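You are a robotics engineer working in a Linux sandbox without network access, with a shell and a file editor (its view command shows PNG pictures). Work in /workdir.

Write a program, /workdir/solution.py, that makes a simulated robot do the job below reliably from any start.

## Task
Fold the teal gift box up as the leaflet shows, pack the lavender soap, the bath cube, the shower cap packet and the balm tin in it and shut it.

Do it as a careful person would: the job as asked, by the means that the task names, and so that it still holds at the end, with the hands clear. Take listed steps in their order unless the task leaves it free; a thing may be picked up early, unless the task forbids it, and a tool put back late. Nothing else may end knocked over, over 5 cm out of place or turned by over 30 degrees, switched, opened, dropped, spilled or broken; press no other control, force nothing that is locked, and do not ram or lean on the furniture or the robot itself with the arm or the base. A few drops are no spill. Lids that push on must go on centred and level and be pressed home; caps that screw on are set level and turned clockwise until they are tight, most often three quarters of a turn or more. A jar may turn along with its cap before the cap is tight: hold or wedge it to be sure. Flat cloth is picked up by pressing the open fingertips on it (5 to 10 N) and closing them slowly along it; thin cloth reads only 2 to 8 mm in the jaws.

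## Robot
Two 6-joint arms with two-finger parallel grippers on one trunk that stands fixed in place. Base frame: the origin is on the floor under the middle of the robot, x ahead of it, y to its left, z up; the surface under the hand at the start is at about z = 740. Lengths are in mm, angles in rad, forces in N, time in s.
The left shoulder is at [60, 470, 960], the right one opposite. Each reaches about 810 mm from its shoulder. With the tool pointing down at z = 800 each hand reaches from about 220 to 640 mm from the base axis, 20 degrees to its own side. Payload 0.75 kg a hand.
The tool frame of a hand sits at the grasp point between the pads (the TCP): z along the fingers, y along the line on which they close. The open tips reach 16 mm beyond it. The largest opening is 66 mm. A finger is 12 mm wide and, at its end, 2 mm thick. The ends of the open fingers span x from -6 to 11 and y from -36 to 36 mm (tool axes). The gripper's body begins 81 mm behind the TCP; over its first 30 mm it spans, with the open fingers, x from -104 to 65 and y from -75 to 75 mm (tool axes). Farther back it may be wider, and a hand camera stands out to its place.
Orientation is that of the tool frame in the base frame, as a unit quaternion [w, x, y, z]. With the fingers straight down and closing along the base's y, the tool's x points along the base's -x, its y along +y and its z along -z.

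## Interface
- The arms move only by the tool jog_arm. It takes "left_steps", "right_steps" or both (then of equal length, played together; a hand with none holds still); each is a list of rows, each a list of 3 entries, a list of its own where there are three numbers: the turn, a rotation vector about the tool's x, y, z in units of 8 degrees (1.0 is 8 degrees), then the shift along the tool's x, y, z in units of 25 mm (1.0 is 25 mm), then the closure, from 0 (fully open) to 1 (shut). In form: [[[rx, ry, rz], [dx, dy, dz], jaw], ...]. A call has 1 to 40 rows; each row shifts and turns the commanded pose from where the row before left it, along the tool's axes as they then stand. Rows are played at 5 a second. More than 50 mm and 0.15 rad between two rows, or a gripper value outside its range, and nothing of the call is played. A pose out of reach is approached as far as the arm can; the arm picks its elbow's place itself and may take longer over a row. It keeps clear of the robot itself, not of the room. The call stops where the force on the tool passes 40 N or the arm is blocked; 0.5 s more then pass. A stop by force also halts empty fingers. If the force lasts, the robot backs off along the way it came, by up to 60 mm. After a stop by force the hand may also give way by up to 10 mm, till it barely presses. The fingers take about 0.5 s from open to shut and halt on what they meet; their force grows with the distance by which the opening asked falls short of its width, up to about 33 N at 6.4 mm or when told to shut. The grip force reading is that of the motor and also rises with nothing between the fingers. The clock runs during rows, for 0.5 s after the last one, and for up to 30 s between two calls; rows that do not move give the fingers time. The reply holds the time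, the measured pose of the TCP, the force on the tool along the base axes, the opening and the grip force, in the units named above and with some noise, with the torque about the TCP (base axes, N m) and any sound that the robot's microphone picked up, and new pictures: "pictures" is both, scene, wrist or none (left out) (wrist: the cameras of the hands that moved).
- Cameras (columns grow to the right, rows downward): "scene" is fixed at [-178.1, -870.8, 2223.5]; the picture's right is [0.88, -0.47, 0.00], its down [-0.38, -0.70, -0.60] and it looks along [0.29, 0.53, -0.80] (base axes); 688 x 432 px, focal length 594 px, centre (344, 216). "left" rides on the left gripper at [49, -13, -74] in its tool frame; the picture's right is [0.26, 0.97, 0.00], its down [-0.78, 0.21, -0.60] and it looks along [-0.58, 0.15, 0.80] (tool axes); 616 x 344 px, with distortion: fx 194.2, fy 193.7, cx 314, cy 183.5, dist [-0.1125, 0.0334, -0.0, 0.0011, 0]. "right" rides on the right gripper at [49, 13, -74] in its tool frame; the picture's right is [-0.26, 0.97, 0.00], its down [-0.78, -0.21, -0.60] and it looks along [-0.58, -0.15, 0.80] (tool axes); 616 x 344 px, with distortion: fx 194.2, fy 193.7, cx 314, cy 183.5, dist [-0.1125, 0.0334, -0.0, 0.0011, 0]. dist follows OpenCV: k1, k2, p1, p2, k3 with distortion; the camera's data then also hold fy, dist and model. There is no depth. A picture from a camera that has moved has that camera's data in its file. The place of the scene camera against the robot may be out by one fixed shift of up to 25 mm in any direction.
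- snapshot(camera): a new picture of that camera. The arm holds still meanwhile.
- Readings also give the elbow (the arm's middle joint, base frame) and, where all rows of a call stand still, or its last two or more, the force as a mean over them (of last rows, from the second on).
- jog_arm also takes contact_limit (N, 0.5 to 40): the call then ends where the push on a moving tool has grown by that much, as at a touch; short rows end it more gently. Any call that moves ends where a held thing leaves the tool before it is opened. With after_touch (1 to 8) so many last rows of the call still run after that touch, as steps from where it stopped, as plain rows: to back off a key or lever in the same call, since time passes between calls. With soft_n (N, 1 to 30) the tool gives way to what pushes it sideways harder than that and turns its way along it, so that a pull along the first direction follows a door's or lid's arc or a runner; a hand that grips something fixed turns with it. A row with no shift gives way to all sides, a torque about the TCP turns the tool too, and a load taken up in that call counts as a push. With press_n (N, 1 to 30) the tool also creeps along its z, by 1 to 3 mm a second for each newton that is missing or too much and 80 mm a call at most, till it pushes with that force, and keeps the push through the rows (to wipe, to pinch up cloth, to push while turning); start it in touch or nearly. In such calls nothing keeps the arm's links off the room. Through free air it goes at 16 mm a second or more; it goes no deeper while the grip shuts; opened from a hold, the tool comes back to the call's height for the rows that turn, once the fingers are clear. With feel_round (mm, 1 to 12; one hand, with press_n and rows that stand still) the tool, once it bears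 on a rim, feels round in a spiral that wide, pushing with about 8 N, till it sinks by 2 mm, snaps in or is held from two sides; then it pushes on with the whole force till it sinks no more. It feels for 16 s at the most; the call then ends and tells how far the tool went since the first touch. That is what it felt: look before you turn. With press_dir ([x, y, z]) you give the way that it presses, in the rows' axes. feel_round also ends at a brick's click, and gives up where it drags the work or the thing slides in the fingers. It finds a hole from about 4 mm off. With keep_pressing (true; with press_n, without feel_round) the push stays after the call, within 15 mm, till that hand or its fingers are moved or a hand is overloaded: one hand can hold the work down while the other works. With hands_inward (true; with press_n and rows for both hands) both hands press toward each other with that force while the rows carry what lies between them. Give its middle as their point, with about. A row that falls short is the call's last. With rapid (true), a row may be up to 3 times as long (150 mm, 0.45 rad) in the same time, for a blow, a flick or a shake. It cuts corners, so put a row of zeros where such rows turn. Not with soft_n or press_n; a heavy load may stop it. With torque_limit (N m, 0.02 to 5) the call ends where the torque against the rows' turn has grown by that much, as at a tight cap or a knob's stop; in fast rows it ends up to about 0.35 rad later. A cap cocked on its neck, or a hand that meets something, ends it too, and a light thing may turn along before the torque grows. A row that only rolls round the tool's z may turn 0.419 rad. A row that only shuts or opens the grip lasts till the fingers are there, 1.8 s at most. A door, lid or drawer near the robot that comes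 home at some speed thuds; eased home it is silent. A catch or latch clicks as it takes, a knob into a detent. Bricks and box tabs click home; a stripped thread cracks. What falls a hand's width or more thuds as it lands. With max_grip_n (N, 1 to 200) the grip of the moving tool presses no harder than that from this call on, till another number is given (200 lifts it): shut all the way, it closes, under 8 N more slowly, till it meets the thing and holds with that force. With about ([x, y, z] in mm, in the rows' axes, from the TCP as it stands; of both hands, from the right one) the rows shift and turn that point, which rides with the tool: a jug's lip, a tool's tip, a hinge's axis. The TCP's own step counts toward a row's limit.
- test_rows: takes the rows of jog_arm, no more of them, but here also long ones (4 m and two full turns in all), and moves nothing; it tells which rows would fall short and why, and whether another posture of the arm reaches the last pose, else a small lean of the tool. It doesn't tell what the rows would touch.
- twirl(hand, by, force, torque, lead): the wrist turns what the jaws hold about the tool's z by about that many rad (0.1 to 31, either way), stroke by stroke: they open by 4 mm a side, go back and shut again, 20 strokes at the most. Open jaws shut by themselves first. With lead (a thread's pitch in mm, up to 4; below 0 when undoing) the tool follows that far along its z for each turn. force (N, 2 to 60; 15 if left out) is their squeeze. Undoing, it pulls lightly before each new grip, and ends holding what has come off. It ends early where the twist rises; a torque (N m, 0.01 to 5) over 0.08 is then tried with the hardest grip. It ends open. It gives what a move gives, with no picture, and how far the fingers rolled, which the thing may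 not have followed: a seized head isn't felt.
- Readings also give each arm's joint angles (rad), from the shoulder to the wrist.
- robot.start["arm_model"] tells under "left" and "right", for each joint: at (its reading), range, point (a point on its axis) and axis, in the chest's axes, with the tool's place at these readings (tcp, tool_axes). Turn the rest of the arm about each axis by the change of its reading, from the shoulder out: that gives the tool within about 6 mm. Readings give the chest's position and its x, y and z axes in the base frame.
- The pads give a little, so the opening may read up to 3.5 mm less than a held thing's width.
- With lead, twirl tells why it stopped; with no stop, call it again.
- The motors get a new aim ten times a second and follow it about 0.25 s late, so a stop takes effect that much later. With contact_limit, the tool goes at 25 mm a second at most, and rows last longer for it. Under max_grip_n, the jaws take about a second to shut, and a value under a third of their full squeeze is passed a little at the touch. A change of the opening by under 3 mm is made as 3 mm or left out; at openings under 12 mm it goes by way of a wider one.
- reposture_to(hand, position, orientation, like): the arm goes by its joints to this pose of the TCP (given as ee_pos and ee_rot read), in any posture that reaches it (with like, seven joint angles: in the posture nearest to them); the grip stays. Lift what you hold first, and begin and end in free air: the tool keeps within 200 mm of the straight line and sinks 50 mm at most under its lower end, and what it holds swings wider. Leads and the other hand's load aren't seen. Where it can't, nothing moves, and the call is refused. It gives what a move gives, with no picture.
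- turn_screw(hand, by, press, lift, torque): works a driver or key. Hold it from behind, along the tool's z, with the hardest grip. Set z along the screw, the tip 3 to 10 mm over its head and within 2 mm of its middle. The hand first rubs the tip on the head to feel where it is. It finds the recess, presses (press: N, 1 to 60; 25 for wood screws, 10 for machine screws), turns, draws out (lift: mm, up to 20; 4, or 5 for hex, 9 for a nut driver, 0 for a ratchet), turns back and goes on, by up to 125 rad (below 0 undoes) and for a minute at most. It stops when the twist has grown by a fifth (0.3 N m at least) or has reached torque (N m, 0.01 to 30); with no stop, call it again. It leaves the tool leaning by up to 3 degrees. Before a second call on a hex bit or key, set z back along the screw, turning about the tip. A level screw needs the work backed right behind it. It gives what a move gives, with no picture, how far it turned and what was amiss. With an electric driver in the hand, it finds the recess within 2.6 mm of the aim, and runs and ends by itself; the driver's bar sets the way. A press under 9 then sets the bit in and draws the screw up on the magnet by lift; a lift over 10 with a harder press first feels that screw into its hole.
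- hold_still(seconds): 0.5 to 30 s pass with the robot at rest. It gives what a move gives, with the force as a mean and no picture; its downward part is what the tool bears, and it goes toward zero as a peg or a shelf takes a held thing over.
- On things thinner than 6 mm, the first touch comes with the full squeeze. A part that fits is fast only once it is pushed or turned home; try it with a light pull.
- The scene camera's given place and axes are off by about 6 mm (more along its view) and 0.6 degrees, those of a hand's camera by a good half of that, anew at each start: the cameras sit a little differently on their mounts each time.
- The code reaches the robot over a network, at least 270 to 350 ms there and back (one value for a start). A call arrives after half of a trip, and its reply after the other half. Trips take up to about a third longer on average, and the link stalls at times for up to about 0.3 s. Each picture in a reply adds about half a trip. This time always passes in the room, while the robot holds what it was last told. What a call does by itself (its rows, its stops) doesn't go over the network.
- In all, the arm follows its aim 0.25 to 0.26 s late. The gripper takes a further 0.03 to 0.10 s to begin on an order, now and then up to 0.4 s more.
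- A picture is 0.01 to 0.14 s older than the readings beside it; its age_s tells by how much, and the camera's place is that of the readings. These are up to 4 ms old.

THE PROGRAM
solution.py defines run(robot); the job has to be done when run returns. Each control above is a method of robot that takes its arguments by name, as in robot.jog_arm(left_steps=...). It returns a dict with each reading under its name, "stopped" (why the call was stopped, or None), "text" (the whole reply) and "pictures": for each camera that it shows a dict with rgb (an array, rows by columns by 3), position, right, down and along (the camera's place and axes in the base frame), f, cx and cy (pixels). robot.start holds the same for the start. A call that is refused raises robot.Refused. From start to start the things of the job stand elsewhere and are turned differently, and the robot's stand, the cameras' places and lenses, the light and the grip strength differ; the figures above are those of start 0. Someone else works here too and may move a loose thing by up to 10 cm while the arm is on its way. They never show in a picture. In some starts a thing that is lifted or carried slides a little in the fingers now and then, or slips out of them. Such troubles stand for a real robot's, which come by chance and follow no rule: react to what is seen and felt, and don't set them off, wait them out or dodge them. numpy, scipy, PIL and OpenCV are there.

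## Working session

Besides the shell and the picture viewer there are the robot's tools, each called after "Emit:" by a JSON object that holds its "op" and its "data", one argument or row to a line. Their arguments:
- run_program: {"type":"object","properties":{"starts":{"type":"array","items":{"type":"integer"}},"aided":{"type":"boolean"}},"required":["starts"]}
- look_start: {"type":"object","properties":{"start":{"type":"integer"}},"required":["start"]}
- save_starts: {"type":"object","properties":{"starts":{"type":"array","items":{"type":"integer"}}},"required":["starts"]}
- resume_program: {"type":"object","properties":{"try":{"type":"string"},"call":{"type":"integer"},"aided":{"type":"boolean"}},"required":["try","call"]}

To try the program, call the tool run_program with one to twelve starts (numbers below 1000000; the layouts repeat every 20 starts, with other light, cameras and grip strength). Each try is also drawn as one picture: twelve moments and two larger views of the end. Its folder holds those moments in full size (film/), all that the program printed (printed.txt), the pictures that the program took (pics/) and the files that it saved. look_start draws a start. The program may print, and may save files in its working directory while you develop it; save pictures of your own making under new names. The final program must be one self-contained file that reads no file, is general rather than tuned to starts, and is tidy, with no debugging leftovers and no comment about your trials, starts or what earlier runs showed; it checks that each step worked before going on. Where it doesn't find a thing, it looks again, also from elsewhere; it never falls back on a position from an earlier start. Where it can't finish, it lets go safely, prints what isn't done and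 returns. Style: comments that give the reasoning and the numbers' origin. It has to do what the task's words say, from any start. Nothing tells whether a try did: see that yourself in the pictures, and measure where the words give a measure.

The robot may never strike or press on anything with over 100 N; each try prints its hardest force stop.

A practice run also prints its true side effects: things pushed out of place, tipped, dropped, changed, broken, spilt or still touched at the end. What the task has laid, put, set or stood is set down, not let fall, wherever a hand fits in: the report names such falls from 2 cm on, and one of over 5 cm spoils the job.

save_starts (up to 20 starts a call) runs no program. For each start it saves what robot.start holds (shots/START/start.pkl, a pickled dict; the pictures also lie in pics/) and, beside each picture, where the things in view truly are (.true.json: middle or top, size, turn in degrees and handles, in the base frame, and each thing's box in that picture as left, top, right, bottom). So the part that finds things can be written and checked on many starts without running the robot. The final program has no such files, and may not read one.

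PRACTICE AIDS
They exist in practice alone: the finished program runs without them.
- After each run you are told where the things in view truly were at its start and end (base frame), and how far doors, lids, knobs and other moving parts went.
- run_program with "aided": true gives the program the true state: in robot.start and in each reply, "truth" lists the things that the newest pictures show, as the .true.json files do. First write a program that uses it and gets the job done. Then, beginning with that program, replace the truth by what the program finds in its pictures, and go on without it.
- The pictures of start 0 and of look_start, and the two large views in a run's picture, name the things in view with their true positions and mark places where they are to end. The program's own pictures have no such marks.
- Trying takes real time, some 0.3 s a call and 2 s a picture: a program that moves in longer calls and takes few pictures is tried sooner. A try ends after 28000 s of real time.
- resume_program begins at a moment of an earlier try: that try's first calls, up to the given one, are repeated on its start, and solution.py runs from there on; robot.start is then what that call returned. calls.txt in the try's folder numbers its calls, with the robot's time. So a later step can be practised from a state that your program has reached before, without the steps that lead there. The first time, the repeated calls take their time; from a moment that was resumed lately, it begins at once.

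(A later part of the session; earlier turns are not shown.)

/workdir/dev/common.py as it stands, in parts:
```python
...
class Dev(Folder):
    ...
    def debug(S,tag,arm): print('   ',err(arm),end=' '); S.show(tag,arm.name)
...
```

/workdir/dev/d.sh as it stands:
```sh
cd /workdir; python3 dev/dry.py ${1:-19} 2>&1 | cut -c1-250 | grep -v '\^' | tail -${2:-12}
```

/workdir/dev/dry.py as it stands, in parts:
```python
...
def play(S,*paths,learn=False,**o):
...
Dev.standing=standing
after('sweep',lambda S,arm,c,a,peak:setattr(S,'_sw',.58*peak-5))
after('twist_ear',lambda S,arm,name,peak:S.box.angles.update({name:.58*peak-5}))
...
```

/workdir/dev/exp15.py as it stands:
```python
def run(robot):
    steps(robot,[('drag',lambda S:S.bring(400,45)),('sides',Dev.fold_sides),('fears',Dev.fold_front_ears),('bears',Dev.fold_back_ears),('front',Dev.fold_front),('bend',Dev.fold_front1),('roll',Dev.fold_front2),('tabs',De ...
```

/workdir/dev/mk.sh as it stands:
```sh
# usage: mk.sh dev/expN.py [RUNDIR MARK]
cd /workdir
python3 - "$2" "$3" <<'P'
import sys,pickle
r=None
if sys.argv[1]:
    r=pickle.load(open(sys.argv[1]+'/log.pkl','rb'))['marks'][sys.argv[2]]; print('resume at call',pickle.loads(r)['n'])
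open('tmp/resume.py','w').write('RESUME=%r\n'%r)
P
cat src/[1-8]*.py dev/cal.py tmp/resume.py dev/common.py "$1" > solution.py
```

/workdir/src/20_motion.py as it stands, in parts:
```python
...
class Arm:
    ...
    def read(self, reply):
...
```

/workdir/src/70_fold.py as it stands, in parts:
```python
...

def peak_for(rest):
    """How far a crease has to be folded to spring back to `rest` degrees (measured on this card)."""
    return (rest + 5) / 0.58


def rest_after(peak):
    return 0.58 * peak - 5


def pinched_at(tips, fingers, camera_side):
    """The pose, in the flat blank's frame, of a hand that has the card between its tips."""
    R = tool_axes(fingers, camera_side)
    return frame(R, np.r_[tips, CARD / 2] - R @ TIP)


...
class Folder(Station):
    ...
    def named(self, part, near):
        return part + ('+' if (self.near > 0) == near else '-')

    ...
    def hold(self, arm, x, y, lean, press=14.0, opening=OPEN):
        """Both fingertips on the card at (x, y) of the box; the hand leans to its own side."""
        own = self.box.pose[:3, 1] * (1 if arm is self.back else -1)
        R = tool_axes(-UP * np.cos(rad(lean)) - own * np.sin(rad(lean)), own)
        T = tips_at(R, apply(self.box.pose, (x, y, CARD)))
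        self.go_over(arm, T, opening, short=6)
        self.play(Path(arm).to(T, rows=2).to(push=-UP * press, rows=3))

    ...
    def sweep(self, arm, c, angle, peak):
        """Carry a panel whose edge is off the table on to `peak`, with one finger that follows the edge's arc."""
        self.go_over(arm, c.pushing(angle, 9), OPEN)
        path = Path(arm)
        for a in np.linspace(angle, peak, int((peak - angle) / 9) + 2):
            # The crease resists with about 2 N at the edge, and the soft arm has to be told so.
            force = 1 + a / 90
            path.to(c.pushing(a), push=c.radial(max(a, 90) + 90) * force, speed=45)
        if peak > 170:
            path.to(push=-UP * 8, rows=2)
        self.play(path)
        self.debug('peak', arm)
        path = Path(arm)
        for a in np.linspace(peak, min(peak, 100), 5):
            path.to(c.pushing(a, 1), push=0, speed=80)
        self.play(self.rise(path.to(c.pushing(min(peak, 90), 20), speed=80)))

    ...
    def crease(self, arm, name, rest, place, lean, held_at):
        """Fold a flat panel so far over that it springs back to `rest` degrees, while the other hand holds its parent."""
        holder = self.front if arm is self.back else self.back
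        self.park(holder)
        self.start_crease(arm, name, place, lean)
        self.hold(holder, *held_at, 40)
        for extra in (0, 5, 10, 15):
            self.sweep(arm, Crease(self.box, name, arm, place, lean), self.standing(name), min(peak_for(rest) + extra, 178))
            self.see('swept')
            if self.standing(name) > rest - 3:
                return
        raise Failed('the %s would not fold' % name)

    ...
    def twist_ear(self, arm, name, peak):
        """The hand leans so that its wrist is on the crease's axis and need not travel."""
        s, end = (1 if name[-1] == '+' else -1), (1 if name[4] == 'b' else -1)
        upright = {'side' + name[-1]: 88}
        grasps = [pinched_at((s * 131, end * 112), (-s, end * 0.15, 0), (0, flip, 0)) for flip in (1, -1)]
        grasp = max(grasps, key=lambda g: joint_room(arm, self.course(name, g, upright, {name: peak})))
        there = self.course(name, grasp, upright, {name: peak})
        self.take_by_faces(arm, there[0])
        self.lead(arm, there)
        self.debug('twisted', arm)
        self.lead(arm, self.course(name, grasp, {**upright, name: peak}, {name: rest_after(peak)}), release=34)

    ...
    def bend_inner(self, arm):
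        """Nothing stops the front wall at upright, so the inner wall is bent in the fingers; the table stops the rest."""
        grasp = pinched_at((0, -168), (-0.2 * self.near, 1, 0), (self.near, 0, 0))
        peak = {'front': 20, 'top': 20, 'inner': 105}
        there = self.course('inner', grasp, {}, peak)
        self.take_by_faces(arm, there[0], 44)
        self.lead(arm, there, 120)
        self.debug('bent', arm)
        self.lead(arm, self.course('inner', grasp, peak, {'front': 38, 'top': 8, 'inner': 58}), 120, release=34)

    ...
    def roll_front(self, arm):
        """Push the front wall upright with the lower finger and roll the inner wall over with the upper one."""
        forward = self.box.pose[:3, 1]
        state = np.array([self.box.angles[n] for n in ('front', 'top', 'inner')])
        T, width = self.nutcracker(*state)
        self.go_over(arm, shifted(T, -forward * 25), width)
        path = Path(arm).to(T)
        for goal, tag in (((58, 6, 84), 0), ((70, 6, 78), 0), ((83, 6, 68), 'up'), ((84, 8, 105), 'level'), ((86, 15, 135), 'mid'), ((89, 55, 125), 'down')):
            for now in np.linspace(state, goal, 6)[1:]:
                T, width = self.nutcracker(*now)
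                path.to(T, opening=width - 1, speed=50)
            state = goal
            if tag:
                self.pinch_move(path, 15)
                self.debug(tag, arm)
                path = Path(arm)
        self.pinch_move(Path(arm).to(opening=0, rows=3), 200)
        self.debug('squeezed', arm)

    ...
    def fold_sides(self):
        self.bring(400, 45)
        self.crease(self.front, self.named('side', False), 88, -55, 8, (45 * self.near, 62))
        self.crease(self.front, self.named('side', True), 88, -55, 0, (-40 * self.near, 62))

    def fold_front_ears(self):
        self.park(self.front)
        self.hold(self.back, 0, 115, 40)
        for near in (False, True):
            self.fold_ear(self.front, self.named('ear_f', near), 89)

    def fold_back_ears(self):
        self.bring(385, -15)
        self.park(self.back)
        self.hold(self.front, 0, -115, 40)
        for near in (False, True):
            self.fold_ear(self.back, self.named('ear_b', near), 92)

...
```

Emit:
{"op": "resume_program", "data": {
  "try": "runs/024_start19",
  "call": 15,
  "aided": true
}}

```text
start 19: the program ran to its end; ended at 407 s after 117 calls; force stops 0; side effects: guest box is still touched; guest box right back ear is still touched; picture: runs/031_start19/film.png
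truly, at the start (base frame, mm): teal gift box middle [440.0, 63.0, 741.0], turned -177.0 degrees; lavender soap middle [318.0, 325.0, 751.0], turned -116.0 degrees; teal gift box inside top [440.0, 62.0, 742.0], turned -177.0 degrees; bath cube middle [569.0, -326.0, 752.0], turned -103.0 degrees; shower cap packet middle [528.0, -432.0, 749.0], turned -101.0 degrees; balm tin middle [582.0, 297.0, 750.0], turned -24.0 degrees; teal gift box right lid wing middle [340.0, -155.0, 741.0], turned to 0.0 degrees (shut 90.0, open 0.0); teal gift box wall top middle [432.0, 197.0, 741.0], turned to -0.0 degrees (shut 90.0, open 0.0); teal gift box right front ear middle [312.0, 162.0, 741.0], turned to -0.0 degrees (shut 90.0, open 0.0); teal gift box front wall middle [434.0, 168.0, 741.0], turned to -0.0 degrees (shut 90.0, open 0.0); teal gift box inner wall middle [430.0, 224.0, 741.0], turned to -0.0 degrees (shut 90.0, open 0.0); teal gift box lid middle [452.0, -145.0, 741.0], turned to 0.0 degrees (shut 90.0, open 0.0); teal gift box lid flap middle [458.0, -242.0, 741.0], turned to 0.0 degrees (shut 90.0, open 0.0); teal gift box right back ear middle [325.0, -49.0, 741.0], turned to 0.0 degrees (shut 90.0, open 0.0); teal gift box right side middle [318.0, 56.0, 741.0], turned to 0.0 degrees (shut 90.0, open 0.0); teal gift box back wall middle [446.0, -43.0, 741.0], turned to -0.0 degrees (shut 90.0, open 0.0)
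truly, at the end (base frame, mm): teal gift box middle [407.0, 56.0, 741.0], turned -175.0 degrees; lavender soap middle [318.0, 325.0, 751.0], turned -116.0 degrees; teal gift box inside top [408.0, 55.0, 742.0], turned -175.0 degrees; bath cube middle [569.0, -326.0, 752.0], turned -103.0 degrees; shower cap packet middle [528.0, -432.0, 749.0], turned -101.0 degrees; balm tin middle [582.0, 297.0, 750.0], turned -24.0 degrees; teal gift box back wall middle [417.0, -49.0, 741.0], turned to 0.2 degrees (shut 90.0, open 0.0); teal gift box right back ear middle [315.0, -58.0, 766.0], turned to -4.8 degrees (shut 90.0, open 0.0); teal gift box right side middle [308.0, 46.0, 767.0], turned to 81.3 degrees (shut 90.0, open 0.0); teal gift box left front ear middle [497.0, 171.0, 767.0], turned to -1.1 degrees (shut 90.0, open 0.0); teal gift box left side middle [506.0, 65.0, 767.0], turned to 82.3 degrees (shut 90.0, open 0.0); teal gift box lid middle [427.0, -151.0, 741.0], turned to -0.2 degrees (shut 90.0, open 0.0); teal gift box left back ear middle [517.0, -39.0, 766.0], turned to -1.2 degrees (shut 90.0, open 0.0); teal gift box right lid wing middle [315.0, -165.0, 741.0], turned to 0.2 degrees (shut 90.0, open 0.0); teal gift box front wall middle [398.0, 161.0, 741.0], turned to 0.0 degrees (shut 90.0, open 0.0); teal gift box wall top middle [395.0, 189.0, 741.0], turned to -0.0 degrees (shut 90.0, open 0.0)
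truly, parts that move: teal gift box right lid wing turns from 90 (shut) to 0 (open) degrees: 0 at the start, 0 to 0.3 on the way, 0.2 at the end; teal gift box wall top turns from 90 (shut) to 0 (open) degrees: -0 at the start, -0 to -0 on the way, -0 at the end; teal gift box right front ear turns from 90 (shut) to 0 (open) degrees: -0 at the start, -16.8 to 0.1 on the way, -4 at the end; teal gift box front wall turns from 90 (shut) to 0 (open) degrees: -0 at the start, -0 to 0.3 on the way, 0 at the end; teal gift box inner wall turns from 90 (shut) to 0 (open) degrees: -0 at the start, -0 to -0 on the way, -0 at the end; teal gift box lid turns from 90 (shut) to 0 (open) degrees: 0 at the start, -0.2 to 0 on the way, -0.2 at the end; teal gift box lid flap turns from 90 (shut) to 0 (open) degrees: 0 at the start, 0 to 0.3 on the way, 0.3 at the end; teal gift box right back ear turns from 90 (shut) to 0 (open) degrees: 0 at the start, -16.8 to 0.2 on the way, -4.8 at the end
   catch cmd -1.6 roll -1.5 w 61.9
[30] pinched t=61 406 56 741 -179.0  side+:9
   catch cmd 1.4 roll 1.3 w 60.8
[42] pinched t=89 407 56 741 -179.0  side+:20
[47] peak t=106 408 52 741 -180.0  ear_b+:-16 ear_f+:-16 side+:145
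[49] rest t=111 408 52 741 -180.0  ear_b+:-3 ear_f+:-3 side+:78
[51] peak t=115 408 51 741 -180.0  ear_b+:-17 ear_f+:-17 side+:145
[53] rest t=119 408 51 741 -180.0  ear_b+:-4 ear_f+:-4 side+:83
[55] peak t=123 408 51 741 180.0  ear_b+:-15 ear_f+:-15 side+:145
[57] rest t=127 408 51 741 180.0  ear_b+:-4 ear_f+:-4 side+:84
[59] peak t=131 408 51 741 180.0  ear_b+:-15 ear_f+:-15 side+:145
[61] rest t=135 408 50 741 180.0  ear_b+:-4 ear_f+:-4 side+:85
[63] peak t=140 408 50 741 180.0  ear_b+:-15 ear_f+:-15 side+:145
[65] rest t=144 408 50 741 180.0  ear_b+:-4 ear_f+:-4 side+:86
[67] rest later t=144 408 50 741 180.0  ear_b+:-4 ear_f+:-4 side+:86
[71] x t=178 408 50 741 180.0  ear_b+:-4 ear_f+:-4 side+:86
   catch cmd -2.1 roll -1.5 w 60.6
[83] pinched t=208 412 57 741 180.0  side-:6
   catch cmd 0.8 roll 1.0 w 58.5
[95] pinched t=230 413 58 741 -178.0  side-:19
[101] peak t=248 410 55 741 -176.0  ear_b-:-2 ear_f-:-2 side+:83 side-:138
[103] rest t=253 410 55 741 -176.0  ear_b-:-1 side+:83 side-:77
[106] peak t=257 409 55 741 -176.0  ear_b-:-2 ear_f-:-2 side+:83 side-:138
[108] rest t=267 409 55 741 -176.0  ear_b-:-1 side+:83 side-:81
[111] peak t=271 408 55 741 -176.0  ear_b-:-3 ear_f-:-3 side+:82 side-:138
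[113] rest t=291 408 55 741 -176.0  ear_b-:-1 side+:82 side-:82
[116] peak t=295 408 56 741 -175.0  ear_b-:-1 ear_f-:-1 side+:82 side-:138
[118] rest t=330 408 56 741 -175.0  ear_b-:-1 side+:82 side-:82
[121] peak t=334 407 56 741 -175.0  ear_b-:-2 ear_f-:-2 side+:81 side-:138
[123] rest t=370 407 56 741 -175.0  ear_b-:-1 side+:81 side-:82
[125] rest later t=370 407 56 741 -175.0  ear_b-:-1 side+:81 side-:82
[129] x t=404 407 56 741 -175.0  ear_b-:-1 side+:81 side-:82
== mark t call 130
```

```bash
cd /workdir
python3 - <<'E'
s=open('src/70_fold.py').read()
a=s.index("def peak_for(rest):"); b=s.index("def pinched_at(")
s=s[:a]+'''KEPT, DWELL = 0.59, 12.0     # share of a fold that this card keeps, once it has been held for so many seconds


'''+s[b:]
s=s.replace("peak_for(rest)","rest / KEPT").replace("rest_after(peak)","KEPT * peak")
s=s.replace("""        self.play(path)
        self.debug('peak', arm)
""","""        self.play(path)
        self.robot.hold_still(seconds=DWELL)
        self.debug('peak', arm)
""")
s=s.replace("        self.debug('twisted', arm)\n","        self.robot.hold_still(seconds=DWELL)\n        self.debug('twisted', arm)\n")
s=s.replace("        self.debug('bent', arm)\n","        self.robot.hold_still(seconds=DWELL)\n        self.debug('bent', arm)\n")
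s=s.replace("self.hold(holder, *held_at, 40)","self.hold(holder, *held_at, 40, opening=40)")
s=s.replace("self.named('side', False), 88,","self.named('side', False), 91,").replace("self.named('side', True), 88,","self.named('side', True), 91,")
s=s.replace("self.named('ear_f', near), 89)","self.named('ear_f', near), 87)").replace("self.named('ear_b', near), 92)","self.named('ear_b', near), 93)")
s=s.replace("upright = {'side' + name[-1]: 88}","upright = {'side' + name[-1]: 89}")
s=s.replace("(((58, 6, 84), 0), ((70, 6, 78), 0), ((83, 6, 68), 'up'), ((84, 8, 105), 'level'), ((86, 15, 135), 'mid'), ((89, 55, 125), 'down'))","(((58, 6, 86), 0), ((72, 6, 80), 0), ((91, 6, 74), 'up'), ((90, 8, 105), 'level'), ((89, 15, 135), 'mid'), ((89, 55, 125), 'down'))")
open('src/70_fold.py','w').write(s)
E
sed -i 's/\.58\*peak-5/.59*peak/g' dev/dry.py
sh dev/mk.sh dev/exp15.py && sh dev/d.sh 19 8;  sh dev/mk.sh dev/exp15.py runs/024_start19 drag
```

```text
drag plat 141  | table 54  | leaf 99  | reach 129  | joint 451  | q4 535  | card 53  | hands 77 
sides plat 22 lift_from_flat:948 | table 28  | leaf 32  | reach 26  | joint 94 lift_from_flat:948 | q4 429  | card 17 hold:898 ear_b- | hands 18 sweep:977
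fears plat 55  | table 28  | leaf 42  | reach 32  | joint 288  | q4 520  | card 17 go_over:884 ear_b- | hands 39 
bears plat 43  | table 28  | leaf 57  | reach 24 go_over:884 | joint 244  | q4 494  | card 40  | hands 39 
front plat 88  | table 28  | leaf 116  | reach 82  | joint 292  | q4 490  | card 19 pinch_move:936 ear_f+ | hands 19 pinch_move:936
bend plat 123  | table 26  | leaf 139  | reach 32  | joint 75 lead:1032 | q4 403  | card 13 lead:1032 side+ | hands 185 
roll plat 135  | table 24 pinch_move:936 | leaf 22 pinch_move:936 | reach 45  | joint 262  | q4 490  | card 17 pinch_move:936 inner | hands 56 
tabs plat 93  | table 28  | leaf 39  | reach 40  | joint 265  | q4 441  | card 18 press_tabs:1134 side+ | hands 14 press_tabs:1134
resume at call 15
```

Emit:
{"op": "resume_program", "data": {
  "try": "runs/024_start19",
  "call": 15,
  "aided": true
}}

```text
start 19: the program ran to its end; ended at 569 s after 188 calls; force stops 0; side effects: guest box inner is still touched; picture: runs/032_start19/film.png
truly, at the start (base frame, mm): teal gift box middle [440.0, 63.0, 741.0], turned -177.0 degrees; lavender soap middle [318.0, 325.0, 751.0], turned -116.0 degrees; teal gift box inside top [440.0, 62.0, 742.0], turned -177.0 degrees; bath cube middle [569.0, -326.0, 752.0], turned -103.0 degrees; shower cap packet middle [528.0, -432.0, 749.0], turned -101.0 degrees; balm tin middle [582.0, 297.0, 750.0], turned -24.0 degrees; teal gift box right lid wing middle [340.0, -155.0, 741.0], turned to 0.0 degrees (shut 90.0, open 0.0); teal gift box wall top middle [432.0, 197.0, 741.0], turned to -0.0 degrees (shut 90.0, open 0.0); teal gift box right front ear middle [312.0, 162.0, 741.0], turned to -0.0 degrees (shut 90.0, open 0.0); teal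 gift box front wall middle [434.0, 168.0, 741.0], turned to -0.0 degrees (shut 90.0, open 0.0); teal gift box inner wall middle [430.0, 224.0, 741.0], turned to -0.0 degrees (shut 90.0, open 0.0); teal gift box lid middle [452.0, -145.0, 741.0], turned to 0.0 degrees (shut 90.0, open 0.0); teal gift box lid flap middle [458.0, -242.0, 741.0], turned to 0.0 degrees (shut 90.0, open 0.0); teal gift box right back ear middle [325.0, -49.0, 741.0], turned to 0.0 degrees (shut 90.0, open 0.0); teal gift box right side middle [318.0, 56.0, 741.0], turned to 0.0 degrees (shut 90.0, open 0.0); teal gift box back wall middle [446.0, -43.0, 741.0], turned to -0.0 degrees (shut 90.0, open 0.0)
truly, at the end (base frame, mm): teal gift box middle [393.0, 36.0, 741.0], turned 180.0 degrees; lavender soap middle [318.0, 325.0, 751.0], turned -116.0 degrees; teal gift box inside top [393.0, 35.0, 742.0], turned 180.0 degrees; bath cube middle [569.0, -326.0, 752.0], turned -103.0 degrees; shower cap packet middle [528.0, -432.0, 749.0], turned -101.0 degrees; balm tin middle [582.0, 297.0, 750.0], turned -24.0 degrees; teal gift box inner wall middle [394.0, 176.0, 798.0], turned to 12.0 degrees (shut 90.0, open 0.0); teal gift box wall top middle [394.0, 158.0, 776.0], turned to 1.7 degrees (shut 90.0, open 0.0); teal gift box front wall middle [393.0, 136.0, 758.0], turned to 38.7 degrees (shut 90.0, open 0.0); teal gift box right front ear middle [326.0, 115.0, 768.0], turned to 87.6 degrees (shut 90.0, open 0.0); teal gift box left front ear middle [462.0, 115.0, 769.0], turned to 87.2 degrees (shut 90.0, open 0.0); teal gift box right side middle [296.0, 36.0, 767.0], turned to 87.7 degrees (shut 90.0, open 0.0); teal gift box left side middle [491.0, 36.0, 768.0], turned to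 86.6 degrees (shut 90.0, open 0.0); teal gift box right back ear middle [324.0, -39.0, 768.0], turned to 93.8 degrees (shut 90.0, open 0.0); teal gift box left back ear middle [463.0, -41.0, 769.0], turned to 91.0 degrees (shut 90.0, open 0.0); teal gift box lid flap middle [392.0, -269.0, 741.0], turned to 0.3 degrees (shut 90.0, open 0.0)
truly, parts that move: teal gift box right lid wing turns from 90 (shut) to 0 (open) degrees: 0 at the start, 0 to 0.3 on the way, 0.3 at the end; teal gift box wall top turns from 90 (shut) to 0 (open) degrees: -0 at the start, -0.4 to 12.2 on the way, 1.7 at the end; teal gift box right front ear turns from 90 (shut) to 0 (open) degrees: -0 at the start, -27.4 to 147 on the way, 87.6 at the end; teal gift box front wall turns from 90 (shut) to 0 (open) degrees: -0 at the start, -1 to 79.7 on the way, 38.7 at the end; teal gift box inner wall turns from 90 (shut) to 0 (open) degrees: -0 at the start, -0 to 28.6 on the way, 12 at the end; teal gift box lid turns from 90 (shut) to 0 (open) degrees: 0 at the start, -0.9 to 1.1 on the way, 0 at the end; teal gift box lid flap turns from 90 (shut) to 0 (open) degrees: 0 at the start, 0 to 0.4 on the way, 0.3 at the end; teal gift box right back ear turns from 90 (shut) to 0 (open) degrees: 0 at the start, -27.3 to 157.4 on the way, 93.8 at the end
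   catch cmd -2.6 roll -1.6 w 58.5
[30] pinched t=63 404 56 741 -179.0  
   catch cmd -2.1 roll -1.2 w 58.5
[39] pinched t=81 406 60 741 -180.0  side-:4
   catch cmd -1.0 roll -0.4 w 59.8
[50] pinched t=103 409 59 741 -177.0  side-:19
    l err [-1.6 -4.5  6.8] F [ 3. -2.  4.] w 66 [56] peak t=120 407 58 741 -177.0  ear_b-:-14 ear_f-:-15 side-:145
[60] swept t=137 407 57 741 -177.0  side-:86
    l err [-0.9 -6.3  8.7] F [ 2. -1.  6.] w 66 [64] peak t=145 407 57 741 -177.0  ear_b-:-26 ear_f-:-26 side-:148
[68] swept t=162 407 57 741 -177.0  ear_b-:-12 ear_f-:-12 side-:88
   catch cmd -1.6 roll -1.6 w 59.3
[81] pinched t=197 412 57 741 -178.0  side+:16
    l err [4.5 2.6 3.9] F [-5.  3.  6.] w 66 [87] peak t=215 415 48 741 180.0  ear_b+:-27 ear_f+:-27 side+:149
[91] swept t=232 415 48 741 180.0  ear_b+:-12 ear_f+:-12 side+:89
== mark sides call 92
   grip 1.0
    l err [ 0.9  0.1 -2.4] F [ 16. -12.   2.] w 1 [102] twisted t=268 416 48 741 179.0  ear_f-:147
[106] ear t=286 414 48 741 180.0  ear_f-:87
   grip 1.0
    l err [ 1.2 -1.8 -0.9] F [ 3. -5.  0.] w 1 [112] twisted t=310 415 47 741 179.0  ear_f+:147
[116] ear t=328 415 47 741 179.0  ear_f+:88
== mark fears call 117
[128] dragged t=360 388 -5 741 -178.0  
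   grip 1.0
    r err [-6.4  5.1 -3.5] F [ 9. 11. -1.] w 1 [137] twisted t=390 384 -3 742 -180.0 1 ear_b-:153 side-:84
[141] ear t=408 386 -2 741 -179.0  ear_b-:92 side-:87
   grip 1.0
    r err [-1.3  5.1  1.5] F [-1.  4. -6.] w 1 [146] twisted t=428 387 -2 743 -179.0 1 ear_b+:157 side+:85
[150] ear t=446 385 -3 741 -179.0  ear_b+:94
== mark bears call 151
[162] dragged t=478 393 41 741 -180.0  top:0
   catch cmd -1.4 roll -1.7 w 58.0
[175] pinched t=514 392 36 741 -180.0  top:1
   catch cmd -0.8 roll -0.9 w 57.7
[186] pinched t=536 392 35 741 -180.0  inner:9
    l err [-2.1 -4.   0.7] F [ 2.  0. -2.] w 66 [189] front up t=547 392 35 741 -180.0  ear_f+:89 ear_f-:89 front:80 inner:18 top:7
[193] raised t=551 392 35 741 -180.0  front:39 inner:12
== mark front call 194
   grip 1.0
FAILED bend Failed('the left hand cannot reach [394. 125. 789.]')
[201] failed t=568 393 36 741 180.0
```

```bash
cd /workdir; ls; wc -l src/*.py dev/*.py
```

```text
dev
pics
runs
shots
solution.py
src
start0
tmp
   168 src/10_geom.py
    53 src/15_body.py
   181 src/20_motion.py
   107 src/30_box.py
   161 src/40_vision.py
    58 src/50_calib.py
    53 src/60_eyes.py
   401 src/70_fold.py
     7 dev/cache.py
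     1 dev/cal.py
    60 dev/common.py
    49 dev/dry.py
     3 dev/dry_hooks.py
    50 dev/exp1.py
    18 dev/exp10.py
    31 dev/exp11.py
    27 dev/exp12.py
    17 dev/exp13.py
    35 dev/exp14.py
     2 dev/exp15.py
    18 dev/exp16.py
    24 dev/exp2.py
    21 dev/exp3.py
    20 dev/exp4.py
     3 dev/exp5.py
    19 dev/exp6.py
    17 dev/exp7.py
    20 dev/exp8.py
    24 dev/exp9.py
    53 dev/kin.py
    19 dev/lib.py
    12 dev/mont.py
    24 dev/plot.py
    16 dev/sheet.py
    33 dev/t1.py
    13 dev/t10.py
    13 dev/t11.py
     6 dev/t12.py
     6 dev/t13.py
    17 dev/t14.py
    24 dev/t15.py
    13 dev/t16.py
    23 dev/t2.py
    14 dev/t3.py
    69 dev/t4.py
    29 dev/t5.py
    31 dev/t6.py
    21 dev/t7.py
     9 dev/t8.py
    12 dev/t9.py
  2105 total
```

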